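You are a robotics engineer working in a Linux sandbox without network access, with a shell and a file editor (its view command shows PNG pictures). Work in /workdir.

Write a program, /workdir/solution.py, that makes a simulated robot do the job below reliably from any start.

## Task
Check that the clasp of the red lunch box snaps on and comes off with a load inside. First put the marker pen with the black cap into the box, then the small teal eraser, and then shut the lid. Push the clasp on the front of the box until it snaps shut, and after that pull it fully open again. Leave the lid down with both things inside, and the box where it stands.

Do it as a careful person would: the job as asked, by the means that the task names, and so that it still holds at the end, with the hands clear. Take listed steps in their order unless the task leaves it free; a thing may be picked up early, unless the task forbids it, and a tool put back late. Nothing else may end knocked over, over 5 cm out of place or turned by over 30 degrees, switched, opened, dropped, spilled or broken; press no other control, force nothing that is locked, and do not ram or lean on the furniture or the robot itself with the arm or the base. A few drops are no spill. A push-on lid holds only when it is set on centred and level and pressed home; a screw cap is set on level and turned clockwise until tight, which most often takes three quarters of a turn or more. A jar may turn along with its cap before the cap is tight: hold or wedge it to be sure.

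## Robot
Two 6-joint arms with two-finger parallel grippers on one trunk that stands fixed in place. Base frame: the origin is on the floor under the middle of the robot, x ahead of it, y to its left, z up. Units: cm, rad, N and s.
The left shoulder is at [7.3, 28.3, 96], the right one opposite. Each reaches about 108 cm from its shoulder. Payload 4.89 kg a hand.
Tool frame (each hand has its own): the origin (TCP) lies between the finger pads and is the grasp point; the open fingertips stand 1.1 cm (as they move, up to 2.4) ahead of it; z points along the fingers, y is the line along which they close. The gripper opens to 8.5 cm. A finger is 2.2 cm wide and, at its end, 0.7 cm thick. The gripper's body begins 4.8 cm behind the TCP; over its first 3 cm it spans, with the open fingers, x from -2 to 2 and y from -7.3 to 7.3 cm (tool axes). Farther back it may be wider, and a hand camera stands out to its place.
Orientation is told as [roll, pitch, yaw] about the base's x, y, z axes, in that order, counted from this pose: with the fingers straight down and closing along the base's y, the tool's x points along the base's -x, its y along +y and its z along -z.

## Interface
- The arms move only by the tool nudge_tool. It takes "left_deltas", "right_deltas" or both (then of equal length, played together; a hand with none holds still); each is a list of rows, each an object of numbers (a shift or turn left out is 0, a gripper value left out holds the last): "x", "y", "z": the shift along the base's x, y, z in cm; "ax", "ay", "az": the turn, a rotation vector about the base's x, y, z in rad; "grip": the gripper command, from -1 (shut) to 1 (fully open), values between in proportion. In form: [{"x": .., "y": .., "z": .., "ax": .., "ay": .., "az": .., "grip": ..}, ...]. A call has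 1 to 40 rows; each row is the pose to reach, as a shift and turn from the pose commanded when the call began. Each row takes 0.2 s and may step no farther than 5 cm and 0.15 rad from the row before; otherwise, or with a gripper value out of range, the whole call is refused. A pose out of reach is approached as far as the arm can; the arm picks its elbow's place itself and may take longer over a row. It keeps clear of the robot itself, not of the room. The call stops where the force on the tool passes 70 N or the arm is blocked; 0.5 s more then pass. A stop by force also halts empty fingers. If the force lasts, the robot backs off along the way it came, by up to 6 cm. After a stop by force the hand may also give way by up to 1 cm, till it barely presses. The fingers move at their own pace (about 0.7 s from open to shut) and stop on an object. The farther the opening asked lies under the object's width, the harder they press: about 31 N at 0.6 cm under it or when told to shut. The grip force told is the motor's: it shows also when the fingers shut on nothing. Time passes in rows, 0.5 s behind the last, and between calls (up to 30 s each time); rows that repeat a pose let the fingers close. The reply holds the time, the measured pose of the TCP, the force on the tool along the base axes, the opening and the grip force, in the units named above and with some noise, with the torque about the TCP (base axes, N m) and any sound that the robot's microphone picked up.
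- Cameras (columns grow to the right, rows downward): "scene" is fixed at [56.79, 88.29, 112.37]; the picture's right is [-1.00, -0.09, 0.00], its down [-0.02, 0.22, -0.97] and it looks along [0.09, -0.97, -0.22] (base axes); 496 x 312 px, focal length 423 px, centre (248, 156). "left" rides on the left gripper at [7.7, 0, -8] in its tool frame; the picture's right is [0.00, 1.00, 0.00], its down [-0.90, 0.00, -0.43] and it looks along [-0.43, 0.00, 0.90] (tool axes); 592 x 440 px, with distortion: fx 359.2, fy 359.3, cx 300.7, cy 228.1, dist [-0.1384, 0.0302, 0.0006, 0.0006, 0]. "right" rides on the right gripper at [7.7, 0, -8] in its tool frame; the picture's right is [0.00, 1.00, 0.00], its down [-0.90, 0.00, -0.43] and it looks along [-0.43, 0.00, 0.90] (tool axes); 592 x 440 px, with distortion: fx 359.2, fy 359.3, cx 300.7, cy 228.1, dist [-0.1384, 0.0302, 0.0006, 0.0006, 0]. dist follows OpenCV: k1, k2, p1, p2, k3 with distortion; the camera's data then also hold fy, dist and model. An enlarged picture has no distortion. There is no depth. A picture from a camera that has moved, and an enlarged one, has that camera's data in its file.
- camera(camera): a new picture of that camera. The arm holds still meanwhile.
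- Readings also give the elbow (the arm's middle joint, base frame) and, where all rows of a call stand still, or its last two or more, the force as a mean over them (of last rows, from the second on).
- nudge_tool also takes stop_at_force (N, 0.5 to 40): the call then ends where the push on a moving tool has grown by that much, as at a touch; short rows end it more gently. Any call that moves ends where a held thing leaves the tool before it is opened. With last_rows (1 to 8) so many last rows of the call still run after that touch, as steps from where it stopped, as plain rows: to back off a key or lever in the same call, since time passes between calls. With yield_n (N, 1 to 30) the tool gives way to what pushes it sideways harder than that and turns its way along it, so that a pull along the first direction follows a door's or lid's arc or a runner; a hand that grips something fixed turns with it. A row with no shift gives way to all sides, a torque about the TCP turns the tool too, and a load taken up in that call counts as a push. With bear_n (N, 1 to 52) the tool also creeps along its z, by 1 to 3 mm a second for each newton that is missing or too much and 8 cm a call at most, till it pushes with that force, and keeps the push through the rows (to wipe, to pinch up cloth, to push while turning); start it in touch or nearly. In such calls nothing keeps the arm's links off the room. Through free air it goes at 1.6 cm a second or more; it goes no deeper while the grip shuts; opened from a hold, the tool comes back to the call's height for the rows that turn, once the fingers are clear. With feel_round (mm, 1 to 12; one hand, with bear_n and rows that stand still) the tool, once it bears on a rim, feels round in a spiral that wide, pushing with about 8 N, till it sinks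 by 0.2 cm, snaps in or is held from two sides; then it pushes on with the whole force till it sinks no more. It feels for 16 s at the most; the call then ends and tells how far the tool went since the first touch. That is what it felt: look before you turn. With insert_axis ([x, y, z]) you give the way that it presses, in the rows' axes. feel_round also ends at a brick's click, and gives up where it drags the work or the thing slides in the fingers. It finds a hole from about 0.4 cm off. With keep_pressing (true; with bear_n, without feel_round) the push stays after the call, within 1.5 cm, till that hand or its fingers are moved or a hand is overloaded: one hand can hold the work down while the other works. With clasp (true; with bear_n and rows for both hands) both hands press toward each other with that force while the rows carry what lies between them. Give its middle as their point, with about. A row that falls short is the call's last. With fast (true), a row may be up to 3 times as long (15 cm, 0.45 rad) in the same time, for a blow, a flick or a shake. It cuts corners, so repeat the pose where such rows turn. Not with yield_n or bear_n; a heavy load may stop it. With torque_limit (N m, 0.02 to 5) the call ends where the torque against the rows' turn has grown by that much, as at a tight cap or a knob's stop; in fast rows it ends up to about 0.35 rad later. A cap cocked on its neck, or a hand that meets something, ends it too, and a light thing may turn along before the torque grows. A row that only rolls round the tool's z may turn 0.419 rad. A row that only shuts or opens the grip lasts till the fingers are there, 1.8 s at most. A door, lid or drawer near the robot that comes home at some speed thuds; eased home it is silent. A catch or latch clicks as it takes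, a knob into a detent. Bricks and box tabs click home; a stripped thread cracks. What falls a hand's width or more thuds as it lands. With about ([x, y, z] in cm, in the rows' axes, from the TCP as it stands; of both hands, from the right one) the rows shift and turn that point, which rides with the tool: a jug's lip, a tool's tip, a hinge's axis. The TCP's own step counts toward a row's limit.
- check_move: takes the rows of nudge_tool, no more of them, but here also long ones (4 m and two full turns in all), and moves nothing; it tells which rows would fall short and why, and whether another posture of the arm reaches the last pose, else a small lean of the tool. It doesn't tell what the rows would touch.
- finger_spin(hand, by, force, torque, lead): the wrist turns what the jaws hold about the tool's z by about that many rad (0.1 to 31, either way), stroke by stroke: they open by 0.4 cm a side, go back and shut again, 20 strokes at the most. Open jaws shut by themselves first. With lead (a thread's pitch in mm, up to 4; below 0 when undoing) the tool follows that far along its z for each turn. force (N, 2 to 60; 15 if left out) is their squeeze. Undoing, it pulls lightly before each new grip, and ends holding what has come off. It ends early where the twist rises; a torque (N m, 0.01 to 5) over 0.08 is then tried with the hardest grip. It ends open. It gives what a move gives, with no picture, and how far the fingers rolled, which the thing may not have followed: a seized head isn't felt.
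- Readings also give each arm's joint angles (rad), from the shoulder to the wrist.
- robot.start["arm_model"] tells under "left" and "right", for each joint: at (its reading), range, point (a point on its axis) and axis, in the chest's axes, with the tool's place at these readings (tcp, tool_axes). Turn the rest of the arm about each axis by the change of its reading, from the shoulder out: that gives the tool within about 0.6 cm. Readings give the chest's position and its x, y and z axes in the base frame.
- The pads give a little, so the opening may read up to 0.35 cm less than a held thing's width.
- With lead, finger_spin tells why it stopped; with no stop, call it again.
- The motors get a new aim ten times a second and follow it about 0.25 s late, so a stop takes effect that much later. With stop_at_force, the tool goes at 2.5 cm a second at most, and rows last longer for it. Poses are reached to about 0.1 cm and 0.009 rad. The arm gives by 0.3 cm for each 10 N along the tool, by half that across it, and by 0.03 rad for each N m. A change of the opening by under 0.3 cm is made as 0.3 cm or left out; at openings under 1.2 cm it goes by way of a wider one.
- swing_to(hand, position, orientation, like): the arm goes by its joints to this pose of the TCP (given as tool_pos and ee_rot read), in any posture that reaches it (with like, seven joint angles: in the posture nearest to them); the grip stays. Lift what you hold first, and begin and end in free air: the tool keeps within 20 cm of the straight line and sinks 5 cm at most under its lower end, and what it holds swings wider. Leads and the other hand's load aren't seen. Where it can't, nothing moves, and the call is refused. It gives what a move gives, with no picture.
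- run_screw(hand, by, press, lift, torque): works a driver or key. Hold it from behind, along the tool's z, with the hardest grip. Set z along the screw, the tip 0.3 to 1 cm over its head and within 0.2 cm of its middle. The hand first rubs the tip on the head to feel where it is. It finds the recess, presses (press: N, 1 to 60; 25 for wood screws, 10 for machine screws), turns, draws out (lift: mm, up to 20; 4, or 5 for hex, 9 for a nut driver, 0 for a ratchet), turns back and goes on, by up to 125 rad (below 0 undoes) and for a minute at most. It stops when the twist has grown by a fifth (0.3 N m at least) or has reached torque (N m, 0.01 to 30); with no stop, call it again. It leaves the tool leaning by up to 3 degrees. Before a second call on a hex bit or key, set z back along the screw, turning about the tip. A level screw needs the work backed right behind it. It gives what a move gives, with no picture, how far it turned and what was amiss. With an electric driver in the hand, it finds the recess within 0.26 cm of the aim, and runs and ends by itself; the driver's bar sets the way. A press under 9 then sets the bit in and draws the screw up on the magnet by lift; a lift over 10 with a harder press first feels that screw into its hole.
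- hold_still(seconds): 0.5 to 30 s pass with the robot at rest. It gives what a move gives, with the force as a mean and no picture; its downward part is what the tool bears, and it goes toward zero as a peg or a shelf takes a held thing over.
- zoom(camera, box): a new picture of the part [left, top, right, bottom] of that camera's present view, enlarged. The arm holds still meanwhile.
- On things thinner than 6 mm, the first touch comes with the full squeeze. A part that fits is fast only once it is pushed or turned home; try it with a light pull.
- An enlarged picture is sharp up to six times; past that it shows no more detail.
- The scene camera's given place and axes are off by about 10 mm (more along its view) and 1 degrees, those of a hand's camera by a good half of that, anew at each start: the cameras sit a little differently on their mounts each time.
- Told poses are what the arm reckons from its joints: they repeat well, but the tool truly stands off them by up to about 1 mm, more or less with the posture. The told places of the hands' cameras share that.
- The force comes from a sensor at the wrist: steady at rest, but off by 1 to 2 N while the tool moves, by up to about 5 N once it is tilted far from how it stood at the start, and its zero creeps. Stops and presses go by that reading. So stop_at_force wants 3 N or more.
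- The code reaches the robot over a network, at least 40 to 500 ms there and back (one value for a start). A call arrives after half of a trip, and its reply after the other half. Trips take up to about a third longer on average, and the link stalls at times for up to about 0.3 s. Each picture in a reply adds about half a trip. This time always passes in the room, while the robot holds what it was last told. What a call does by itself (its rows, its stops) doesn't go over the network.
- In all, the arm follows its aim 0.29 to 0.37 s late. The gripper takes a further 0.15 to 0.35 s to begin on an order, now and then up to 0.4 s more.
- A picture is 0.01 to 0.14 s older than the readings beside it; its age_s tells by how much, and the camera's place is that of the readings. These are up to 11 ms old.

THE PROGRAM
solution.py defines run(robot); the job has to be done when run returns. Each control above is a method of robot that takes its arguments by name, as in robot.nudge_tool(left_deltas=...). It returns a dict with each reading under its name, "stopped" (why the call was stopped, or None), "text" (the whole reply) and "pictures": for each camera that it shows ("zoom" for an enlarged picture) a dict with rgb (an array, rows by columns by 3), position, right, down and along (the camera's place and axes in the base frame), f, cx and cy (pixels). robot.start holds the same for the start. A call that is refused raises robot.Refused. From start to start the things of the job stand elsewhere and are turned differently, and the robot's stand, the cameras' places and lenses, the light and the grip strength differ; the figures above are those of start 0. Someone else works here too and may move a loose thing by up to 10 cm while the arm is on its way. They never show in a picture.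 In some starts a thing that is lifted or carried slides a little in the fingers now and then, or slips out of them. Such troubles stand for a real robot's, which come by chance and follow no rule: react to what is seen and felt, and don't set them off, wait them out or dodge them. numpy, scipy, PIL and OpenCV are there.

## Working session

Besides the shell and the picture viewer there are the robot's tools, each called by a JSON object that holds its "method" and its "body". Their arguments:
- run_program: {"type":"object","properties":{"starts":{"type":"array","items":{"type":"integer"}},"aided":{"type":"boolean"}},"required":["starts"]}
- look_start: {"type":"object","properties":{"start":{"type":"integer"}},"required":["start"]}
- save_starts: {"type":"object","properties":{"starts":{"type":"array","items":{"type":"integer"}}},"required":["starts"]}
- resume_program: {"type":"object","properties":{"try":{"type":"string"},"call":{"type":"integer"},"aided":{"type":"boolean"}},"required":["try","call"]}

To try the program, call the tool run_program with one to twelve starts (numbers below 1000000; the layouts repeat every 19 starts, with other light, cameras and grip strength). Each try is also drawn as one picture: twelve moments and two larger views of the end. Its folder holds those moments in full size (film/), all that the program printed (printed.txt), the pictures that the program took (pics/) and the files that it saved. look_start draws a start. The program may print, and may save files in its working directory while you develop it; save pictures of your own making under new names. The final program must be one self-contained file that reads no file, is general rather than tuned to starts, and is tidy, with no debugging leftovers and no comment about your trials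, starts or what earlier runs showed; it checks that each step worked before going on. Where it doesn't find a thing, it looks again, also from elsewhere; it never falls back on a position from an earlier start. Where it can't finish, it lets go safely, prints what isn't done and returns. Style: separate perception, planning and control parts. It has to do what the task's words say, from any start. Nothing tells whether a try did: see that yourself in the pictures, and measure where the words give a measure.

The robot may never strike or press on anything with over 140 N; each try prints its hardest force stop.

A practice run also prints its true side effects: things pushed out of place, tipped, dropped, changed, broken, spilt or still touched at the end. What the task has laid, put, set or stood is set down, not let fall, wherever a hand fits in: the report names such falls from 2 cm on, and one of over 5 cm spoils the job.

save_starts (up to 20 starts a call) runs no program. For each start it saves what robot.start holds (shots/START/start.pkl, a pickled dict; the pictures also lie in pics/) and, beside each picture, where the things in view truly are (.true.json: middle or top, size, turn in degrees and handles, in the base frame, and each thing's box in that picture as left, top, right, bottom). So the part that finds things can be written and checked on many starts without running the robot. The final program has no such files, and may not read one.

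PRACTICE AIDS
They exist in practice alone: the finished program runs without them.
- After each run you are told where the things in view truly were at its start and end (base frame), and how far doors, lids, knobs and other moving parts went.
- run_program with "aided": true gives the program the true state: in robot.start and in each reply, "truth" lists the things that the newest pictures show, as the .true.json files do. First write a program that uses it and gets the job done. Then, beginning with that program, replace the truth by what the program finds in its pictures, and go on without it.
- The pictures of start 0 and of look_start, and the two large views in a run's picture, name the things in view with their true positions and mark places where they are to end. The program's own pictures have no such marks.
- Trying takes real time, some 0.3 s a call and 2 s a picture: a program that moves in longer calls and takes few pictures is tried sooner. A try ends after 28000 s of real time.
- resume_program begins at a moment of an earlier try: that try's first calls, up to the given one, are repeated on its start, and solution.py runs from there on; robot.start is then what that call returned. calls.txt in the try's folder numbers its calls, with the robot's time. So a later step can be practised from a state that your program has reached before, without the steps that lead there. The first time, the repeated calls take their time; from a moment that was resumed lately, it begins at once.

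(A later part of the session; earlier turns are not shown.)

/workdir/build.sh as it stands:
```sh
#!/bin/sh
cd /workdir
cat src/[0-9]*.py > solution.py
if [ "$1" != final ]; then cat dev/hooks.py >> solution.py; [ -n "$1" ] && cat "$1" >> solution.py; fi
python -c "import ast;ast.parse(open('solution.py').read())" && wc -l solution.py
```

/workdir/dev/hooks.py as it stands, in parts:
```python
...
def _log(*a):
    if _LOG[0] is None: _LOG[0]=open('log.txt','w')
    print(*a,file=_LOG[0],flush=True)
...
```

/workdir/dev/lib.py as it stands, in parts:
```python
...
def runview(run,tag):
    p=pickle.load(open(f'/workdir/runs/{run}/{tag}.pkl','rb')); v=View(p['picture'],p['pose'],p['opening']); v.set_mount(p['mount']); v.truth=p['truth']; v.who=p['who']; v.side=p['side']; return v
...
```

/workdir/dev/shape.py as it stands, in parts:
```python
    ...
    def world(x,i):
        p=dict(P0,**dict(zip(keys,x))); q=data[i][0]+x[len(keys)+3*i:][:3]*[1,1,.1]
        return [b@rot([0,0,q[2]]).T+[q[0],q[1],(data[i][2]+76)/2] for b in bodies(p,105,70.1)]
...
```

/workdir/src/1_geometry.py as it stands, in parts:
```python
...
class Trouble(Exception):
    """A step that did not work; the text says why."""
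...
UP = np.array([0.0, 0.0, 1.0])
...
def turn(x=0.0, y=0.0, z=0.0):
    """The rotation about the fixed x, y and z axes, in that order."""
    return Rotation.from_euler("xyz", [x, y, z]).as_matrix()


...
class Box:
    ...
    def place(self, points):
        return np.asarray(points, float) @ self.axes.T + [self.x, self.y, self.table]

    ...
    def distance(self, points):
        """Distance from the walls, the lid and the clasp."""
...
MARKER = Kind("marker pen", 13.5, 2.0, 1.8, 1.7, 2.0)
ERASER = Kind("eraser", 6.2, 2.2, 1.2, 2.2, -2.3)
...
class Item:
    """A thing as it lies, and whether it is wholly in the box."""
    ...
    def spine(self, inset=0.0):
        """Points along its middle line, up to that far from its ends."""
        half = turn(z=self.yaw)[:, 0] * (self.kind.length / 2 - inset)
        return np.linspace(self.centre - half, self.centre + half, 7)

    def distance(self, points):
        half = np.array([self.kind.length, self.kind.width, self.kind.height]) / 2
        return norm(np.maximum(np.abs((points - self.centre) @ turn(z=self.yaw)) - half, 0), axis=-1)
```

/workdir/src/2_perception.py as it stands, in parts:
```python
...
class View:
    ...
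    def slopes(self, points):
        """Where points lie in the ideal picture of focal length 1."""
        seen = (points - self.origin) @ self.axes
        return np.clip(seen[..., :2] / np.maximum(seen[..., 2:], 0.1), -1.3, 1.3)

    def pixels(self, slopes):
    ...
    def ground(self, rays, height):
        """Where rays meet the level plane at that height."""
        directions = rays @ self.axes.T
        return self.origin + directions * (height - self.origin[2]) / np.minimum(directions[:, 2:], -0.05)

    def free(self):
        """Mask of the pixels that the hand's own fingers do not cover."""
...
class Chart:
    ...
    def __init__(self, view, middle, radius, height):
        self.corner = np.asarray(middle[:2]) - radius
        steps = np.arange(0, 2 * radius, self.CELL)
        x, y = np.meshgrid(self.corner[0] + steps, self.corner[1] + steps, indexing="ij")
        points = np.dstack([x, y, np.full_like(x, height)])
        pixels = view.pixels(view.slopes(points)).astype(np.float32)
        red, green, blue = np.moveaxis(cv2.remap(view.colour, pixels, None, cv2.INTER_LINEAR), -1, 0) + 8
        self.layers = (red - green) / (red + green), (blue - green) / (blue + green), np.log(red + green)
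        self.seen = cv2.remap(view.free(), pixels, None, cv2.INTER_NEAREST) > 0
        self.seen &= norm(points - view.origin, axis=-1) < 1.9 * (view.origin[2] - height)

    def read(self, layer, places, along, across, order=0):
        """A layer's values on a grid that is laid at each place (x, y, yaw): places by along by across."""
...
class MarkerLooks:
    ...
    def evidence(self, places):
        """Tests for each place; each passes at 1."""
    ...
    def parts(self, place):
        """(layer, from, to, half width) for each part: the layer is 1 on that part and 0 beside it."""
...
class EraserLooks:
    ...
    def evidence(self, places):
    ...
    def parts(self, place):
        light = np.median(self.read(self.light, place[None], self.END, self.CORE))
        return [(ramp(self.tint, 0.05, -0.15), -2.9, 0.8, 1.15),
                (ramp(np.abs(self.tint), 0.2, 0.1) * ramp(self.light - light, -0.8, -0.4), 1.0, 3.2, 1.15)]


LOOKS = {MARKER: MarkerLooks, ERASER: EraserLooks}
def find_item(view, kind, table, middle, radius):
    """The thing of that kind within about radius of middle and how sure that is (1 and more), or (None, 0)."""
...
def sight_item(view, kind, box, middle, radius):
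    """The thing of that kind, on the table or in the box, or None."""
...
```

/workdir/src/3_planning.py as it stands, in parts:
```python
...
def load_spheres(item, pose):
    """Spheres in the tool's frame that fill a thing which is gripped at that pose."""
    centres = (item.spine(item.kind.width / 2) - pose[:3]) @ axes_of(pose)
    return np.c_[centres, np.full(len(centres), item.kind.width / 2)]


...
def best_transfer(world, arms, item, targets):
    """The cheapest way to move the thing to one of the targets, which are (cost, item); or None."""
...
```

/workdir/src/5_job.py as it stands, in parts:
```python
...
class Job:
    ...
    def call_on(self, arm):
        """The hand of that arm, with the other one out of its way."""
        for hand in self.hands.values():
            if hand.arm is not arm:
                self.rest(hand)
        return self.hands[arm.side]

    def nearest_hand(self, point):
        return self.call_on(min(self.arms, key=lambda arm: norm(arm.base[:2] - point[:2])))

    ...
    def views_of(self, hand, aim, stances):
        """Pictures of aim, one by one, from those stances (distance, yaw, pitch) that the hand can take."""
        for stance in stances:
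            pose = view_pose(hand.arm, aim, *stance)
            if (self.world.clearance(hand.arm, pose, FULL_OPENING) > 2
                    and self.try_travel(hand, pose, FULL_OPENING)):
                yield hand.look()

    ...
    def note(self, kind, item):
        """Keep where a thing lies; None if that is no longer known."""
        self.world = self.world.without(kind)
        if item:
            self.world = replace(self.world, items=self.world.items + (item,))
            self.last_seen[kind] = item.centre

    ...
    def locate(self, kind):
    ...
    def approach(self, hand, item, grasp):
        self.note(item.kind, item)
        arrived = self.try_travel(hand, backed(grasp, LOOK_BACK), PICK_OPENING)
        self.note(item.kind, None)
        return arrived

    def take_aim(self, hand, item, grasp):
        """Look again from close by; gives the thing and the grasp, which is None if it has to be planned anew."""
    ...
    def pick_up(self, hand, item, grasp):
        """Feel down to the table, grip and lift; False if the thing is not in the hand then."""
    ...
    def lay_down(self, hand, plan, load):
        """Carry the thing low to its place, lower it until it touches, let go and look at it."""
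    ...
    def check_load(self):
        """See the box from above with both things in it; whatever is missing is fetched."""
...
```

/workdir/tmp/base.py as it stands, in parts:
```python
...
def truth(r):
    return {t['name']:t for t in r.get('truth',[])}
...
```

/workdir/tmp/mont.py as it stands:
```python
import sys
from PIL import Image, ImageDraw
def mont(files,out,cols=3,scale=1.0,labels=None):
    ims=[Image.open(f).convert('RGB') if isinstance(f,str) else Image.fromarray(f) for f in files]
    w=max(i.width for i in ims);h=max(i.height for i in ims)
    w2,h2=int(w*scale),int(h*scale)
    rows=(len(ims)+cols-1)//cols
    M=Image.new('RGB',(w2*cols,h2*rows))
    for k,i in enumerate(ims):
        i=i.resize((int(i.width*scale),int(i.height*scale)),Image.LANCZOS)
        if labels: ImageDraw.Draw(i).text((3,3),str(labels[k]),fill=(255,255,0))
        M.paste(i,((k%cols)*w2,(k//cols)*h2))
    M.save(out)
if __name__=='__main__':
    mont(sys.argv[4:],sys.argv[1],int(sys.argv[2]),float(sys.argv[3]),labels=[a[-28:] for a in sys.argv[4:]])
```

```bash
cd /workdir && time python dev/t_items.py '015*' '019*' '021*' '022*' | tail -60
```

```text
marker pen table 63 missed 0 |err| pct50/95/100 [[0.25, 0.58, 0.75], [0.1, 0.21, 0.26], [0.55, 1.24, 1.73]] sure min/5% [1.46 1.69]
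marker pen inbox 108 missed 13 |err| pct50/95/100 [[0.14, 0.58, 0.71], [0.11, 0.24, 0.32], [0.55, 1.27, 1.78]] sure min/5% [1.2  1.55]
    019_start39 v058r _v<look<lay_down 0.0 None
    019_start44 v049l _v<look<lay_down 0.0 None
    019_start46 v032l _v<look<lay_down 0.0 None
    019_start56 v048r _v<look<take_aim 0.0 None
    019_start56 v054r _v<look<take_aim 0.0 None
    019_start56 v060r _v<look<take_aim 0.0 None
    019_start56 v072r _v<look<lay_down 0.0 None
    019_start56 v077r _v<look<lay_down 0.0 None
    022_start71 v049r _v<look<lay_down 0.0 None
    022_start75 v051r _v<look<take_aim 0.0 None
    022_start75 v057r _v<look<take_aim 0.0 None
    022_start75 v069r _v<look<lay_down 0.0 None
    022_start75 v074r _v<look<lay_down 0.0 None
eraser table 93 missed 8 |err| pct50/95/100 [[0.2, 0.41, 0.59], [0.06, 0.24, 0.45], [0.65, 1.85, 3.34]] sure min/5% [1.78 1.86]
    019_start45 v022r _v<look<take_aim 0.0 None
    019_start46 v034l _v<look<views_of 0.0 None
    019_start56 v048r _v<look<take_aim 0.0 None
    019_start56 v054r _v<look<take_aim 0.0 None
    019_start56 v060r _v<look<take_aim 0.0 None
    021_start64 v022r _v<look<take_aim 0.0 None
    022_start75 v051r _v<look<take_aim 0.0 None
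    022_start75 v057r _v<look<take_aim 0.0 None
eraser inbox 72 missed 2 |err| pct50/95/100 [[0.12, 0.36, 0.46], [0.07, 0.28, 0.37], [0.56, 1.56, 2.12]] sure min/5% [1.51 1.8 ]
    019_start56 v077r _v<look<lay_down 0.0 None
    022_start75 v074r _v<look<lay_down 0.0 None
real	0m20.014s
user	0m30.760s
sys	0m1.736s
```

```bash
cd /workdir && sed -i 's/< 1.9 \* (view.origin\[2\] - height)/< 2.8 * (view.origin[2] - height)/' src/2_perception.py && python dev/t_items.py '015*' '019*' '021*' '022*' | tail -40
```

```text
marker pen table 63 missed 0 |err| pct50/95/100 [[0.25, 0.58, 0.75], [0.1, 0.21, 0.26], [0.55, 1.24, 1.73]] sure min/5% [1.46 1.69]
marker pen inbox 108 missed 11 |err| pct50/95/100 [[0.14, 0.6, 1.17], [0.11, 0.25, 0.32], [0.51, 1.27, 1.78]] sure min/5% [1.2  1.54]
    019_start39 v058r _v<look<lay_down 0.0 None
    019_start44 v049l _v<look<lay_down 0.0 None
    019_start46 v032l _v<look<lay_down 0.0 None
    019_start56 v048r _v<look<take_aim 0.0 None
    019_start56 v054r _v<look<take_aim 0.0 None
    019_start56 v060r _v<look<take_aim 0.0 None
    019_start56 v072r _v<look<lay_down 1.55 [ 0.94  0.03 -0.24]
    019_start56 v077r _v<look<lay_down 0.0 None
    022_start71 v049r _v<look<lay_down 0.0 None
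    022_start75 v051r _v<look<take_aim 0.0 None
    022_start75 v057r _v<look<take_aim 0.0 None
    022_start75 v069r _v<look<lay_down 1.86 [-1.17  0.26 -0.22]
    022_start75 v074r _v<look<lay_down 0.0 None
eraser table 93 missed 1 |err| pct50/95/100 [[0.21, 0.63, 1.08], [0.05, 0.26, 0.45], [0.65, 1.94, 3.34]] sure min/5% [1.78 1.86]
    019_start46 v034l _v<look<views_of 0.0 None
    022_start75 v051r _v<look<take_aim 1.95 [ 1.06 -0.02 -1.44]
    022_start75 v057r _v<look<take_aim 1.93 [ 1.08 -0.   -0.88]
eraser inbox 72 missed 0 |err| pct50/95/100 [[0.12, 0.45, 0.93], [0.07, 0.27, 0.37], [0.56, 1.56, 2.12]] sure min/5% [1.51 1.8 ]
    022_start75 v074r _v<look<lay_down 1.95 [ 0.93  0.12 -1.35]
```

```bash
cd /workdir && cat > dev/t_slant.py <<'E'
exec(open('/workdir/dev/lib.py').read())
from multiprocessing import Pool
def one(f):
    run,tag=f.split('/')[-2],f.split('/')[-1][:-4]
    v=runview(run,tag); out=[]
    if not np.any(v.told_origin!=v.origin) or 'lunch box' not in v.truth or 'lunch box lid' not in v.truth: return out
    if v.truth['lunch box lid']['now']<100: return out
    for K in(MARKER,ERASER):
        t=v.truth.get(K.name)
        if not t or t['centre'][2]>77.6 or t.get('tilt',0)>5 and K is ERASER: continue
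        c=np.array(t['centre']); inbox=c[2]-76-K.height/2>0.2
        it,su=find_item(v,K,76+0.4*inbox,c+[3,-2,0],14)
        if it is None: continue
        R=turn(z=deg(t['yaw'])); d=(c-v.origin)@R
        out.append((K is MARKER,*(d[:2]/-d[2]),*((it.centre-c)@R)[:2]))
    return out
fs=sorted(sum((glob.glob(f'/workdir/runs/{g}/v*.pkl') for g in sys.argv[1:]),[]))
with Pool(2) as p: R=np.array(sum(p.map(one,fs),[]))
for m in (1,0):
    r=R[R[:,0]==m]
    for k in (0,1):
        A=np.c_[r[:,1+k],np.ones(len(r))]; co=np.linalg.lstsq(A,r[:,3+k],rcond=None)[0]
        print('marker' if m else 'eraser','along' if k==0 else 'across',len(r),co,'sd before',r[:,3+k].std().round(2),'after',(r[:,3+k]-A@co).std().round(2),'max after',np.abs(r[:,3+k]-A@co).max().round(2))
E
python dev/t_slant.py '015*' '019*' '021*' '022*'
```

```text
marker along 166 [-0.14 -0.04] sd before 1.92 after 1.92 max after 19.26
marker across 166 [-0.7  -0.19] sd before 2.04 after 2.04 max after 15.55
eraser along 166 [ 0.54 -0.  ] sd before 0.3 after 0.21 max after 2.3
eraser across 166 [0.29 0.  ] sd before 0.13 after 0.1 max after 0.45
```

```bash
cd /workdir && sed -i 's/out.append((K is MARKER,/e=(it.centre-c)[:2]\n        if norm(e)>1.4: print(run,tag,K.name,v.who,it.centre,c,round(su,2),flush=True); continue\n        out.append((K is MARKER,/' dev/t_slant.py && python dev/t_slant.py '015*' '019*' '021*' '022*'
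```

```text
015_start17 v056r marker pen _v<look<lay_down [49.24 18.75 77.3 ] [66.6 12.7 77.3] 1.07
019_start44 v036l marker pen _v<look<take_aim [57.5  -3.84 77.3 ] [71.8 15.5 77.3] 1.27
021_start63 v076l marker pen _v<look<lay_down [56.16 12.05 77.3 ] [71.9 16.2 77.2] 1.08
021_start59 v082l marker pen _v<look<lay_down [77.76 21.77 77.3 ] [77.8 31.6 77.3] 1.06
022_start67 v031l eraser _v<look<lay_down [ 63.23 -11.16  76.6 ] [ 64.7 -12.9  76.6] 1.77
022_start68 v050l marker pen _v<look<lay_down [72.1  16.35 77.3 ] [72.1 20.2 77.3] 1.01
marker along 161 [ 0.69 -0.04] sd before 0.32 after 0.1 max after 0.3
marker across 161 [0.12 0.08] sd before 0.1 after 0.1 max after 0.3
eraser along 165 [0.53 0.01] sd before 0.24 after 0.11 max after 0.34
eraser across 165 [0.27 0.  ] sd before 0.12 after 0.09 max after 0.37
```

```bash
cd /workdir && cat > dev/show_fp.py <<'E'
exec(open('/workdir/dev/lib.py').read())
from PIL import Image
ims=[]
for a in sys.argv[1:]:
    run,tag=a.split('/'); v=runview(run,tag); K=MARKER; c=np.array(v.truth[K.name]['centre'])
    it,su=find_item(v,K,76+0.4*(c[2]>77.1),c+[3,-2,0],14); im=v.rgb.copy()
    if it:
        px=v.pixels(v.slopes(it.spine())).astype(int)
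        for p in px: cv2.circle(im,tuple(map(int,p)),3,(0,255,0),1)
        cv2.circle(im,tuple(map(int,px[-1])),6,(255,255,0),1)
        print(a,su,norm(it.centre-v.origin)/(v.origin[2]-it.centre[2]))
    ims.append(im)
while len(ims)%3: ims.append(ims[0]*0)
Image.fromarray(np.vstack([np.hstack(ims[i:i+3]) for i in range(0,len(ims),3)]).astype('uint8')).save('/workdir/tmp/a.png')
E
python dev/show_fp.py 015_start17/v056r 019_start44/v036l 021_start63/v076l 021_start59/v082l 022_start68/v050l
```

```text
015_start17/v056r 1.068117380142212 1.229958228509374
019_start44/v036l 1.2680085897445679 1.2049036984434602
021_start63/v076l 1.0801562070846558 1.1246845045860034
021_start59/v082l 1.0562843084335327 1.0785522100168188
022_start68/v050l 1.0089610815048218 1.0401979706065878
```

View /workdir/tmp/a.png

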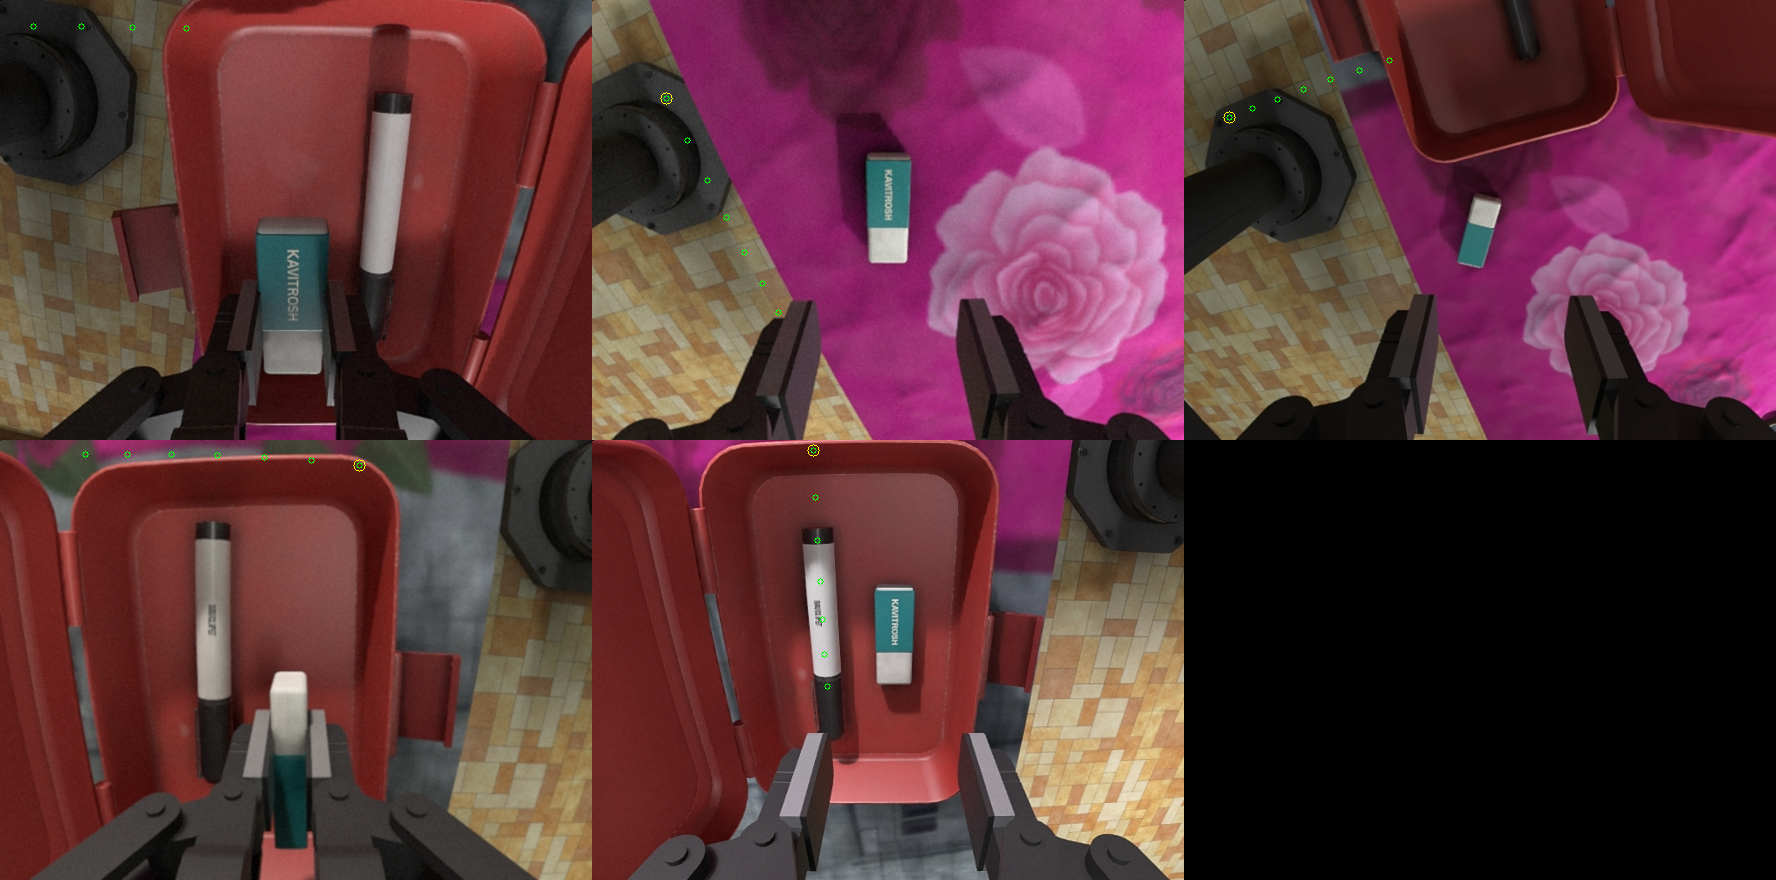

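```bash
cd /workdir && cat > dev/t_fp.py <<'E'
"""true sightings against the best false sighting (true thing masked out)"""
exec(open('/workdir/dev/lib.py').read())
from multiprocessing import Pool
_Chart=Chart; HIDE=[None]; LAST=[None]
class Chart(_Chart):
    def __init__(s,view,middle,radius,height):
        _Chart.__init__(s,view,middle,radius,height); LAST[0]=s
        if HIDE[0] is not None:
            n=s.seen.shape[0]; x,y=np.meshgrid(s.corner[0]+np.arange(n)*s.CELL,s.corner[1]+np.arange(n)*s.CELL,indexing='ij')
            s.seen&=HIDE[0].distance(np.dstack([x,y,np.full_like(x,HIDE[0].centre[2])]))>1.0
def feats(K,it,su):
    ch=LAST[0]; L=LOOKS[K](ch); p=np.r_[it.centre[:2],it.yaw]
    o=[su]+[float(e[0]) for e in L.evidence(p[None])]
    for layer,lo,hi,half in L.parts(p):
        al=np.arange(lo+.3,hi-.29,.25)
        o+=[ch.read(layer,p[None],al,[-.3,0,.3],1).mean(),ch.read(layer,p[None],al,[-half-.8,half+.8],1).mean(axis=1).max()]
    return o
def one(f):
    run,tag=f.split('/')[-2],f.split('/')[-1][:-4]
    v=runview(run,tag); out=[]
    if not np.any(v.told_origin!=v.origin): return out
    for K in(MARKER,ERASER):
        t=v.truth.get(K.name)
        if not t or t['centre'][2]>77.6: continue
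        c=np.array(t['centre']); inbox=c[2]-76-K.height/2>0.2
        HIDE[0]=None
        it,su=find_item(v,K,76+0.4*inbox,c,6)
        if it and norm((it.centre-c)[:2])<1.5: out.append((run,tag,K.name,True,feats(K,it,su)))
        HIDE[0]=Item(K,c,deg(t['yaw']))
        it,su=find_item(v,K,76,v.ground(UP[None],76)[0],35)
        if it: out.append((run,tag,K.name,False,feats(K,it,su),it.centre))
    return out
fs=sorted(sum((glob.glob(f'/workdir/runs/{g}/v*.pkl') for g in sys.argv[1:]),[]))
with Pool(2) as p: R=sum(p.map(one,fs),[])
pickle.dump(R,open('/workdir/tmp/fp.pkl','wb'))
print(len(fs),'views')
for n in('marker pen','eraser'):
    T=np.array([r[4] for r in R if r[2]==n and r[3]]); print(n,'true',len(T)); print(np.percentile(T,[0,1,5,50,95,100],axis=0))
    F=[r for r in R if r[2]==n and not r[3]]; print('false',len(F))
    for r in sorted(F,key=lambda r:-r[4][0])[:25]: print(np.array(r[4]),r[0],r[1],r[5][:2])
E
time python dev/t_fp.py '015*' '019*' '021*' '022*'
```

```text
898 views
marker pen true 160
[[1.2  1.29 1.59 1.6  1.01 2.29 0.96 0.   0.69 0.  ]
 [1.35 1.46 1.72 1.66 1.05 2.35 0.97 0.   0.7  0.  ]
 [1.57 1.67 1.78 1.78 1.27 2.54 0.99 0.   0.86 0.  ]
 [1.86 1.91 1.94 1.94 1.75 4.09 1.   0.   0.99 0.  ]
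 [1.96 1.99 2.   1.99 2.16 5.4  1.   0.03 1.   0.  ]
 [1.99 2.   2.   2.   2.33 6.67 1.   0.05 1.   0.05]]
false 19
[1.77 1.14 1.3  1.83 1.2  0.77 0.96 0.42 1.   1.  ] 019_start38 v050l [52.73 24.72]
[1.58 1.57 1.5  1.45 1.32 2.39 0.98 0.05 0.92 0.98] 021_start61 v034r [101.98  18.12]
[1.53 1.74 1.72 1.95 0.48 0.86 0.75 0.4  1.   1.  ] 022_start71 v043r [55.36 22.78]
[1.53 1.34 1.33 1.96 1.42 1.18 0.93 0.28 1.   1.  ] 022_start71 v049r [50.02 21.52]
[1.39 1.05 1.1  1.74 1.41 1.67 0.96 0.24 1.   1.  ] 022_start73 v053l [51.1  26.16]
[1.36 1.03 1.19 1.81 1.19 0.98 0.95 0.39 1.   1.  ] 015_start14 v049r [49.18 21.94]
[1.35 1.6  1.31 1.8  0.82 1.71 0.88 0.38 1.   1.  ] 019_start54 v053l [52.73 26.68]
[1.34 1.41 1.16 1.92 1.45 1.84 0.95 0.21 1.   1.  ] 015_start16 v052l [50.77 26.4 ]
[1.31 1.7  1.52 1.81 0.26 0.18 0.85 0.46 0.88 1.  ] 015_start14 v043r [54.75 23.39]
[1.25 1.5  1.43 1.85 1.   0.5  1.   0.97 0.96 1.  ] 022_start71 v034r [55.76 24.18]
[1.2  1.87 1.67 1.97 0.41 0.71 0.88 0.61 0.98 1.  ] 019_start42 v036r [ 50.36 -30.01]
[1.19 1.49 1.09 1.93 1.31 1.17 1.   0.54 1.   1.  ] 021_start63 v076l [44.61 10.6 ]
[1.19 1.43 1.17 1.89 0.99 0.77 0.83 0.67 0.98 1.  ] 022_start74 v050r [51.07 19.43]
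[1.17 1.4  0.94 1.93 1.24 1.32 1.   0.32 1.   1.  ] 021_start64 v069l [49.37 13.9 ]
[1.14 1.24 1.   1.79 1.66 0.86 1.   0.99 1.   0.99] 015_start15 v033l [50.49 13.77]
[1.13 1.16 1.03 1.83 1.8  0.72 0.92 0.94 1.   1.  ] 015_start15 v050r [46.33 10.7 ]
[1.13 1.8  1.49 1.8  0.81 0.88 0.93 0.77 0.78 1.  ] 022_start76 v050l [53.74 24.64]
[1.02 1.19 1.19 1.97 0.89 0.72 1.   1.   0.98 1.  ] 019_start41 v045r [60.37  7.46]
[1.01 1.45 0.98 1.88 1.15 0.6  1.   0.92 0.62 0.29] 022_start67 v031l [61.62  2.98]
eraser true 188
[[1.03 0.95 1.43 0.39 0.86 2.43 0.72 0.   0.7  0.  ]
 [1.5  1.39 1.62 0.68 1.17 2.64 0.76 0.   0.78 0.  ]
 [1.73 1.79 1.84 1.59 1.8  3.85 0.84 0.   1.   0.  ]
 [1.95 2.32 1.94 1.93 2.44 4.74 0.9  0.   1.   0.  ]
 [1.99 2.96 1.99 2.   3.06 6.44 1.   0.01 1.   0.07]
 [2.   3.14 2.   2.   3.54 6.93 1.   0.35 1.   0.68]]
false 0
real	1m24.465s
user	2m37.319s
sys	0m4.942s
```

```bash
cd /workdir && cat dev/x_drop.py; cat > tmp/top.py <<'E'
exec(open('/workdir/dev/lib.py').read())
from PIL import Image
ims=[]
for run in sys.argv[1:]:
    xs=np.arange(115,45,-0.15); ys=np.arange(65,-50,-0.15)
    X,Y=np.meshgrid(xs,ys,indexing='ij'); P=np.dstack([X,Y,np.full_like(X,76)]); out=np.zeros(X.shape+(3,),np.uint8); best=np.full(X.shape,1e9)
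    for f in sorted(glob.glob(f'/workdir/runs/{run}/v0[01]*.pkl'))[:12]:
        v=runview(run,f.split('/')[-1][:-4]); px=v.pixels(v.slopes(P)).astype(np.float32)
        ok=cv2.remap(v.free(),px,None,cv2.INTER_NEAREST)>0; d=norm(P-v.origin,axis=-1)/(v.origin[2]-76); m=ok&(d<best)
        out[m]=cv2.remap(v.rgb,px,None,cv2.INTER_LINEAR)[m]; best[m]=d[m]
    for x in range(50,115,10): cv2.putText(out,str(x),(0,int((115-x)/.15)),0,.4,(0,255,0))
    for y in range(-40,65,10): cv2.putText(out,str(y),(int((65-y)/.15)-8,12),0,.4,(0,255,0))
    ims.append(out)
Image.fromarray(np.vstack([np.hstack(ims[i:i+2]) for i in range(0,len(ims),2)])).save('/workdir/tmp/a.png')
E
python tmp/top.py 022_start68 022_start70 022_start74 022_start65
```

```text
_lay=Job.lay_down; _done=set()
def lay_down(self,hand,plan,load):
    kind=plan.target.kind
    if kind not in _done:
        _done.add(kind)
        rng=np.random.default_rng(int(self.link.robot.start['pictures']['left']['rgb'].sum())+len(_done))
        box=self.world.box; off=rng.uniform(-5,4) if kind is MARKER else rng.uniform(-2.5,0.5)
        v=box.local(plan.target.centre)[1]
        goal=shifted(plan.place,OVER_RIM*UP+box.axes[:,1]*(-10.5+off-v)-box.axes[:,0]*(1 if kind is MARKER else 0)); goal[5]+=rng.normal(0,.2)
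        _log('DROP',kind.name,off)
        if self.try_travel(hand,goal,load=load):
            hand.set_opening(kind.waist+1.2); hand.play([hand.pose]*4); hand.set_opening(0)
            _t=self.try_travel; n=[0]
            def once(*a,**k):
                self.try_travel=_t; return False
            self.try_travel=once
    _lay(self,hand,plan,load)
Job.lay_down=lay_down
def _stop(self): self.check_load(); raise Trouble('end of test')
Job.shut_lid=_stop
```

View /workdir/tmp/a.png

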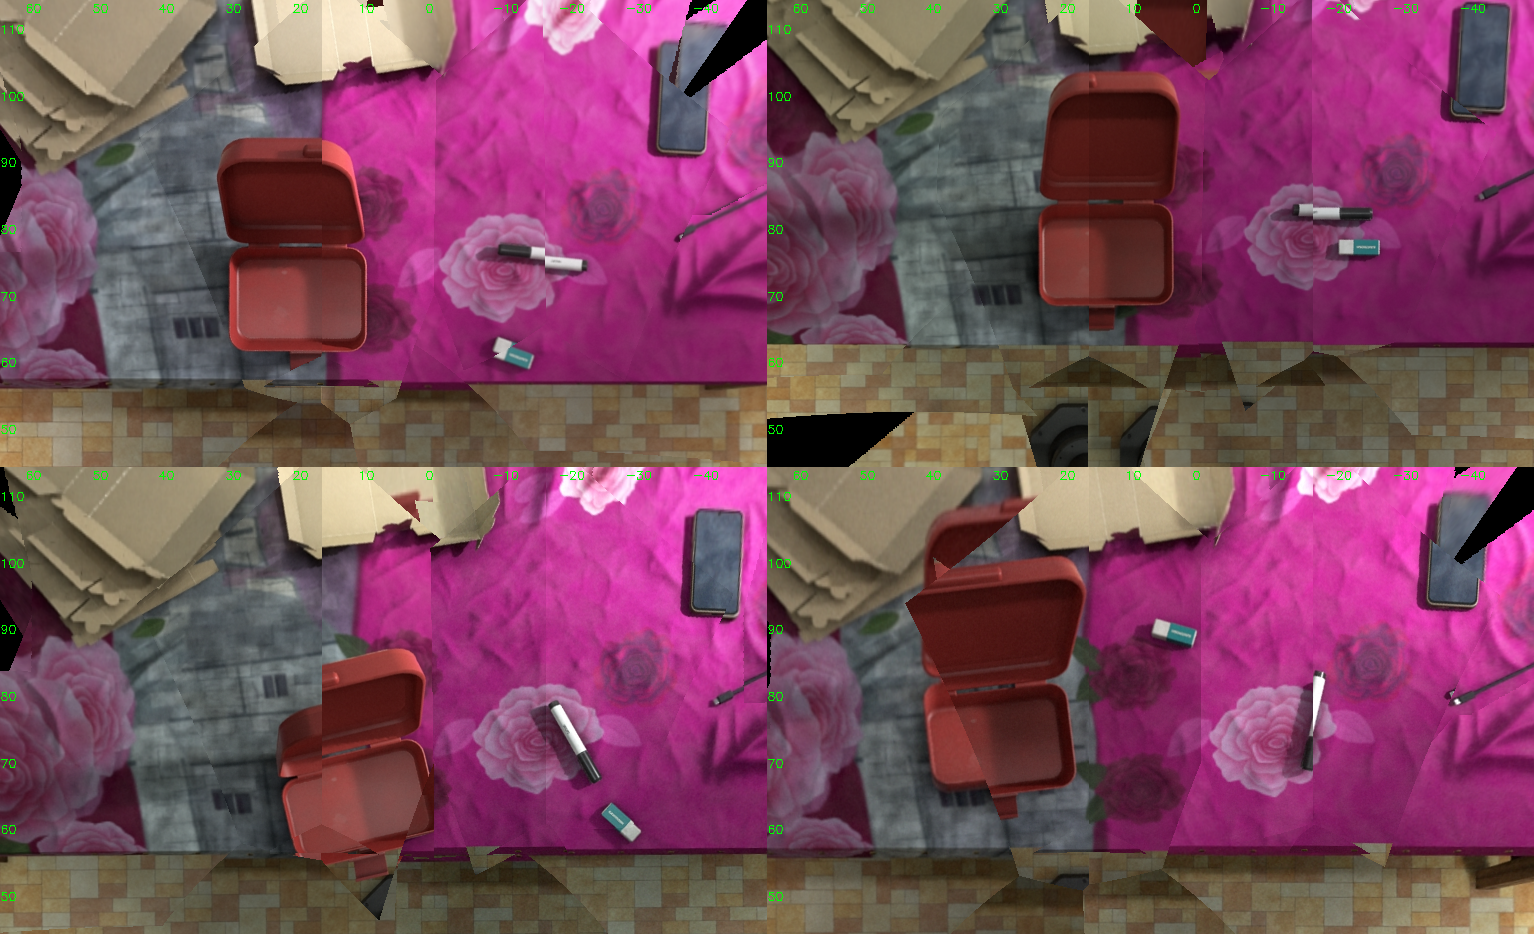

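```bash
cd /workdir && cat > dev/x_grey.py <<'E'

_survey=Job.survey
def survey(self):
    _survey(self)
    rng=np.random.default_rng(int(self.link.robot.start['pictures']['left']['rgb'].sum()))
    for kind,dx in ((MARKER,-4),(ERASER,10)):
        for _ in range(3):
            item=self.locate(kind); box=self.world.box
            if item.centre[1]>25: break
            self.note(kind,None)
            spots=[Item(kind,np.array([box.x+dx+rng.uniform(-2,2),box.y+rng.uniform(20,24),self.world.table+kind.height/2]),rng.uniform(0,np.pi)) for _ in range(6)]
            plan=best_transfer(self.world,self.arms,item,[(0,s) for s in spots])
            if plan is None: _log('no plan'); break
            hand=self.call_on(plan.arm); grasp=plan.grasp
            if not self.approach(hand,item,grasp): continue
            item,grasp=self.take_aim(hand,item,grasp)
            if grasp is not None and self.pick_up(hand,item,grasp):
                self.lay_down(hand,plan,load_spheres(item,grasp))
                self.note(kind,plan.target)
    aim=self.world.box.place([2,22,0])
    for v in self.views_of(self.nearest_hand(aim),aim,[(30,0,0),(36,1,0),(36,-1,0),(42,0,-0.3),(26,0.5,0.2)]):
        for kind in (MARKER,ERASER): sight_item(v,kind,self.world.box,aim,14)
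    for kind in (MARKER,ERASER): self.note(kind,None)
Job.survey=survey
def _stop(self): self.check_load(); raise Trouble('end of test')
Job.shut_lid=_stop
E
./build.sh dev/x_grey.py
```

```text
1685 solution.py
```

{"method": "run_program", "body": {"starts": [87,89,91,93,90,88], "aided": true}}

```text
start 87: the program ran to its end; ended at 211 s after 93 calls; force stops 0; side effects: none; picture: runs/023_start87/film.png
truly, at the start (base frame, cm): marker pen middle [76.6, -16.5, 76.9], turned 85.0 degrees; lunch box middle [70.0, 20.0, 78.1], turned -90.0 degrees; eraser middle [61.8, -12.3, 76.6], turned 70.0 degrees; lunch box lid middle [81.2, 20.0, 87.0], turned to 105.0 degrees (shut 0.0, open 105.0); lunch box clasp middle [61.3, 20.0, 78.8], turned to 70.1 degrees (shut 0.0, open 80.0)
truly, at the end (base frame, cm): marker pen middle [72.1, 19.9, 77.3], turned 91.0 degrees; lunch box middle [70.0, 20.0, 78.1], turned -90.0 degrees; eraser middle [67.7, 19.7, 77.0], turned 90.0 degrees; lunch box lid middle [81.2, 20.0, 87.0], turned to 105.0 degrees (shut 0.0, open 105.0); lunch box clasp middle [61.3, 20.0, 78.8], turned to 70.1 degrees (shut 0.0, open 80.0)
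truly, parts that move: lunch box lid turns from 0 (shut) to 105 (open) degrees: 105 at the start, 105 to 105 on the way, 105 at the end; lunch box clasp turns from 0 (shut) to 80 (open) degrees: 70.1 at the start, 70.1 to 70.1 on the way, 70.1 at the end; near front hook tab turns from 90 (shut) to 0 (open) degrees: 20 at the start, -0 to 36 on the way, 36 at the end; near lid corner tab turns from 90 (shut) to 0 (open) degrees: 41.9 at the start, 0 to 41.9 on the way, 0 at the end; near lid side flap turns from 90 (shut) to 0 (open) degrees: 31.9 at the start, 22 to 31.9 on the way, 22 at the end; near back hook tab turns from 90 (shut) to 0 (open) degrees: 62 at the start, 62 to 62 on the way, 62 at the end; near end wall turns from 90 (shut) to 0 (open) degrees: 38 at the start, 32 to 38 on the way, 38 at the end; front wall turns from 90 (shut) to 0 (open) degrees: 52 at the start, -0.1 to 52 on the way, 13 at the end
Stopped: end of test. Not done: shut the lid; snap the clasp shut; pull the clasp fully open.

start 89: the program ran to its end; ended at 259 s after 113 calls; force stops 0; side effects: none; picture: runs/023_start89/film.png
truly, at the start (base frame, cm): marker pen middle [83.0, -20.0, 76.9], turned -90.0 degrees; lunch box middle [76.0, 14.5, 78.1], turned -90.0 degrees; eraser middle [78.0, -24.7, 76.6], turned 89.0 degrees; lunch box lid middle [87.2, 14.6, 87.0], turned to 105.0 degrees (shut 0.0, open 105.0); lunch box clasp middle [67.3, 14.4, 78.8], turned to 70.1 degrees (shut 0.0, open 80.0); charging plug middle [85.8, -43.7, 76.4], turned -154.0 degrees
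truly, at the end (base frame, cm): marker pen middle [77.7, 14.8, 77.3], turned -89.0 degrees; lunch box middle [76.0, 14.5, 78.1], turned -90.0 degrees; eraser middle [73.6, 14.3, 77.0], turned 90.0 degrees; lunch box lid middle [87.2, 14.6, 87.0], turned to 105.0 degrees (shut 0.0, open 105.0); lunch box clasp middle [67.3, 14.4, 78.8], turned to 70.1 degrees (shut 0.0, open 80.0)
truly, parts that move: lunch box lid turns from 0 (shut) to 105 (open) degrees: 105 at the start, 105 to 105 on the way, 105 at the end; lunch box clasp turns from 0 (shut) to 80 (open) degrees: 70.1 at the start, 70.1 to 70.1 on the way, 70.1 at the end; near lid corner tab turns from 90 (shut) to 0 (open) degrees: 41.9 at the start, 0 to 41.9 on the way, 41.9 at the end; near lid side flap turns from 90 (shut) to 0 (open) degrees: 31.9 at the start, 31.9 to 31.9 on the way, 31.9 at the end; near front hook tab turns from 90 (shut) to 0 (open) degrees: 20 at the start, 20 to 20 on the way, 20 at the end; near end wall turns from 90 (shut) to 0 (open) degrees: 38 at the start, 32 to 38 on the way, 38 at the end; near back hook tab turns from 90 (shut) to 0 (open) degrees: 62 at the start, 62 to 62 on the way, 62 at the end; front wall turns from 90 (shut) to 0 (open) degrees: 52 at the start, -0.1 to 52 on the way, -0.1 at the end
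Stopped: end of test. Not done: shut the lid; snap the clasp shut; pull the clasp fully open.

start 91: the program ran to its end; ended at 262 s after 107 calls; force stops 0; side effects: none; picture: runs/023_start91/film.png
truly, at the start (base frame, cm): marker pen middle [74.9, -8.0, 76.9], turned -178.0 degrees; lunch box middle [69.6, 17.7, 78.2], turned -88.0 degrees; eraser middle [87.0, -4.0, 76.6], turned 67.0 degrees; lunch box lid middle [80.8, 18.1, 87.0], turned to 105.0 degrees (shut 0.0, open 105.0); lunch box clasp middle [60.9, 17.4, 78.8], turned to 70.1 degrees (shut 0.0, open 80.0)
truly, at the end (base frame, cm): marker pen middle [71.5, 18.2, 77.3], turned -88.0 degrees; lunch box middle [69.6, 17.7, 78.2], turned -88.0 degrees; eraser middle [67.4, 17.2, 77.0], turned 92.0 degrees; lunch box lid middle [80.8, 18.1, 87.0], turned to 105.0 degrees (shut 0.0, open 105.0); lunch box clasp middle [60.9, 17.4, 78.8], turned to 70.1 degrees (shut 0.0, open 80.0)
truly, parts that move: lunch box lid turns from 0 (shut) to 105 (open) degrees: 105 at the start, 105 to 105 on the way, 105 at the end; lunch box clasp turns from 0 (shut) to 80 (open) degrees: 70.1 at the start, 70.1 to 70.1 on the way, 70.1 at the end; near back hook tab turns from 90 (shut) to 0 (open) degrees: 62 at the start, 62 to 62 on the way, 62 at the end; near lid side flap turns from 90 (shut) to 0 (open) degrees: 31.9 at the start, 31.9 to 31.9 on the way, 31.9 at the end; near end wall turns from 90 (shut) to 0 (open) degrees: 38 at the start, 16 to 38 on the way, 38 at the end; near lid corner tab turns from 90 (shut) to 0 (open) degrees: 41.9 at the start, 0 to 41.9 on the way, 41.9 at the end; near front hook tab turns from 90 (shut) to 0 (open) degrees: 20 at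 the start, 20 to 20 on the way, 20 at the end; front wall turns from 90 (shut) to 0 (open) degrees: 52 at the start, -0.1 to 52 on the way, -0.1 at the end
Stopped: end of test. Not done: shut the lid; snap the clasp shut; pull the clasp fully open.

start 93: the program ran to its end; ended at 223 s after 97 calls; force stops 0; side effects: none; picture: runs/023_start93/film.png
truly, at the start (base frame, cm): marker pen middle [73.6, -21.1, 76.9], turned -151.0 degrees; lunch box middle [64.6, 12.0, 78.1], turned -77.0 degrees; eraser middle [61.7, -28.0, 76.6], turned -132.0 degrees; lunch box lid middle [75.5, 14.5, 87.0], turned to 105.0 degrees (shut 0.0, open 105.0); lunch box clasp middle [56.1, 10.1, 78.8], turned to 70.1 degrees (shut 0.0, open 80.0)
truly, at the end (base frame, cm): marker pen middle [66.6, 12.4, 77.3], turned -77.0 degrees; lunch box middle [64.6, 12.0, 78.1], turned -77.0 degrees; eraser middle [62.4, 11.6, 77.0], turned -77.0 degrees; lunch box lid middle [75.5, 14.5, 87.0], turned to 105.0 degrees (shut 0.0, open 105.0); lunch box clasp middle [56.1, 10.1, 78.8], turned to 70.1 degrees (shut 0.0, open 80.0)
truly, parts that move: lunch box lid turns from 0 (shut) to 105 (open) degrees: 105 at the start, 105 to 105 on the way, 105 at the end; lunch box clasp turns from 0 (shut) to 80 (open) degrees: 70.1 at the start, 70.1 to 70.1 on the way, 70.1 at the end; near front hook tab turns from 90 (shut) to 0 (open) degrees: 20 at the start, 20 to 36 on the way, 36 at the end; near end wall turns from 90 (shut) to 0 (open) degrees: 38 at the start, 38 to 38 on the way, 38 at the end; near lid corner tab turns from 90 (shut) to 0 (open) degrees: 41.9 at the start, 0 to 41.9 on the way, 41.9 at the end; near lid side flap turns from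 90 (shut) to 0 (open) degrees: 31.9 at the start, 31.9 to 31.9 on the way, 31.9 at the end; near back hook tab turns from 90 (shut) to 0 (open) degrees: 62 at the start, 62 to 62 on the way, 62 at the end; near lid corner tab turns from 90 (shut) to 0 (open) degrees: 41.9 at the start, 41.9 to 41.9 on the way, 41.9 at the end
Stopped: end of test. Not done: shut the lid; snap the clasp shut; pull the clasp fully open.

start 90: the program ran to its end; ended at 218 s after 100 calls; force stops 0; side effects: none; picture: runs/023_start90/film.png
truly, at the start (base frame, cm): marker pen middle [78.0, -15.0, 76.9], turned -90.0 degrees; lunch box middle [71.7, 20.4, 78.1], turned -101.0 degrees; eraser middle [72.6, -22.1, 76.6], turned -57.0 degrees; lunch box lid middle [82.7, 18.2, 87.0], turned to 105.0 degrees (shut 0.0, open 105.0); lunch box clasp middle [63.2, 22.1, 78.8], turned to 70.1 degrees (shut 0.0, open 80.0)
truly, at the end (base frame, cm): marker pen middle [73.5, 20.3, 77.3], turned -101.0 degrees; lunch box middle [71.7, 20.4, 78.1], turned -101.0 degrees; eraser middle [69.3, 20.9, 77.0], turned -102.0 degrees; lunch box lid middle [82.7, 18.2, 87.0], turned to 105.0 degrees (shut 0.0, open 105.0); lunch box clasp middle [63.2, 22.1, 78.8], turned to 70.1 degrees (shut 0.0, open 80.0)
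truly, parts that move: lunch box lid turns from 0 (shut) to 105 (open) degrees: 105 at the start, 105 to 105 on the way, 105 at the end; lunch box clasp turns from 0 (shut) to 80 (open) degrees: 70.1 at the start, 70.1 to 70.1 on the way, 70.1 at the end; near front hook tab turns from 90 (shut) to 0 (open) degrees: 20 at the start, 20 to 20 on the way, 20 at the end; near end wall turns from 90 (shut) to 0 (open) degrees: 38 at the start, -0 to 38 on the way, 38 at the end; near lid corner tab turns from 90 (shut) to 0 (open) degrees: 41.9 at the start, 0 to 41.9 on the way, 41.9 at the end; near lid side flap turns from 90 (shut) to 0 (open) degrees: 31.9 at the start, 31.9 to 31.9 on the way, 31.9 at the end; near back hook tab turns from 90 (shut) to 0 (open) degrees: 62 at the start, 62 to 62 on the way, 62 at the end; near lid corner tab turns from 90 (shut) to 0 (open) degrees: 41.9 at the start, 41.9 to 41.9 on the way, 41.9 at the end
Stopped: end of test. Not done: shut the lid; snap the clasp shut; pull the clasp fully open.

start 88: the program ran to its end; ended at 235 s after 102 calls; force stops 0; side effects: none; picture: runs/023_start88/film.png
truly, at the start (base frame, cm): marker pen middle [79.4, -11.1, 76.9], turned -40.0 degrees; lunch box middle [77.8, 22.2, 78.1], turned -91.0 degrees; eraser middle [87.5, -0.2, 76.6], turned 137.0 degrees; lunch box lid middle [89.0, 22.1, 87.0], turned to 105.0 degrees (shut 0.0, open 105.0); lunch box clasp middle [69.1, 22.3, 78.8], turned to 70.1 degrees (shut 0.0, open 80.0)
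truly, at the end (base frame, cm): marker pen middle [79.8, 21.9, 77.3], turned 90.0 degrees; lunch box middle [77.8, 22.2, 78.1], turned -91.0 degrees; eraser middle [75.5, 22.1, 77.0], turned 89.0 degrees; lunch box lid middle [89.0, 22.1, 87.0], turned to 105.0 degrees (shut 0.0, open 105.0); lunch box clasp middle [69.1, 22.3, 78.8], turned to 70.1 degrees (shut 0.0, open 80.0)
truly, parts that move: lunch box lid turns from 0 (shut) to 105 (open) degrees: 105 at the start, 105 to 105 on the way, 105 at the end; lunch box clasp turns from 0 (shut) to 80 (open) degrees: 70.1 at the start, 70.1 to 70.1 on the way, 70.1 at the end; near back hook tab turns from 90 (shut) to 0 (open) degrees: 62 at the start, 62 to 62 on the way, 62 at the end; near lid side flap turns from 90 (shut) to 0 (open) degrees: 31.9 at the start, 31.9 to 31.9 on the way, 31.9 at the end; near lid corner tab turns from 90 (shut) to 0 (open) degrees: 41.9 at the start, 0 to 41.9 on the way, 41.9 at the end; near front hook tab turns from 90 (shut) to 0 (open) degrees: 20 at the start, 20 to 36 on the way, 36 at the end; near end wall turns from 90 (shut) to 0 (open) degrees: 38 at the start, 32 to 38 on the way, 38 at the end; front wall turns from 90 (shut) to 0 (open) degrees: 52 at the start, -0.1 to 52 on the way, 13 at the end
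Stopped: end of test. Not done: shut the lid; snap the clasp shut; pull the clasp fully open.
```

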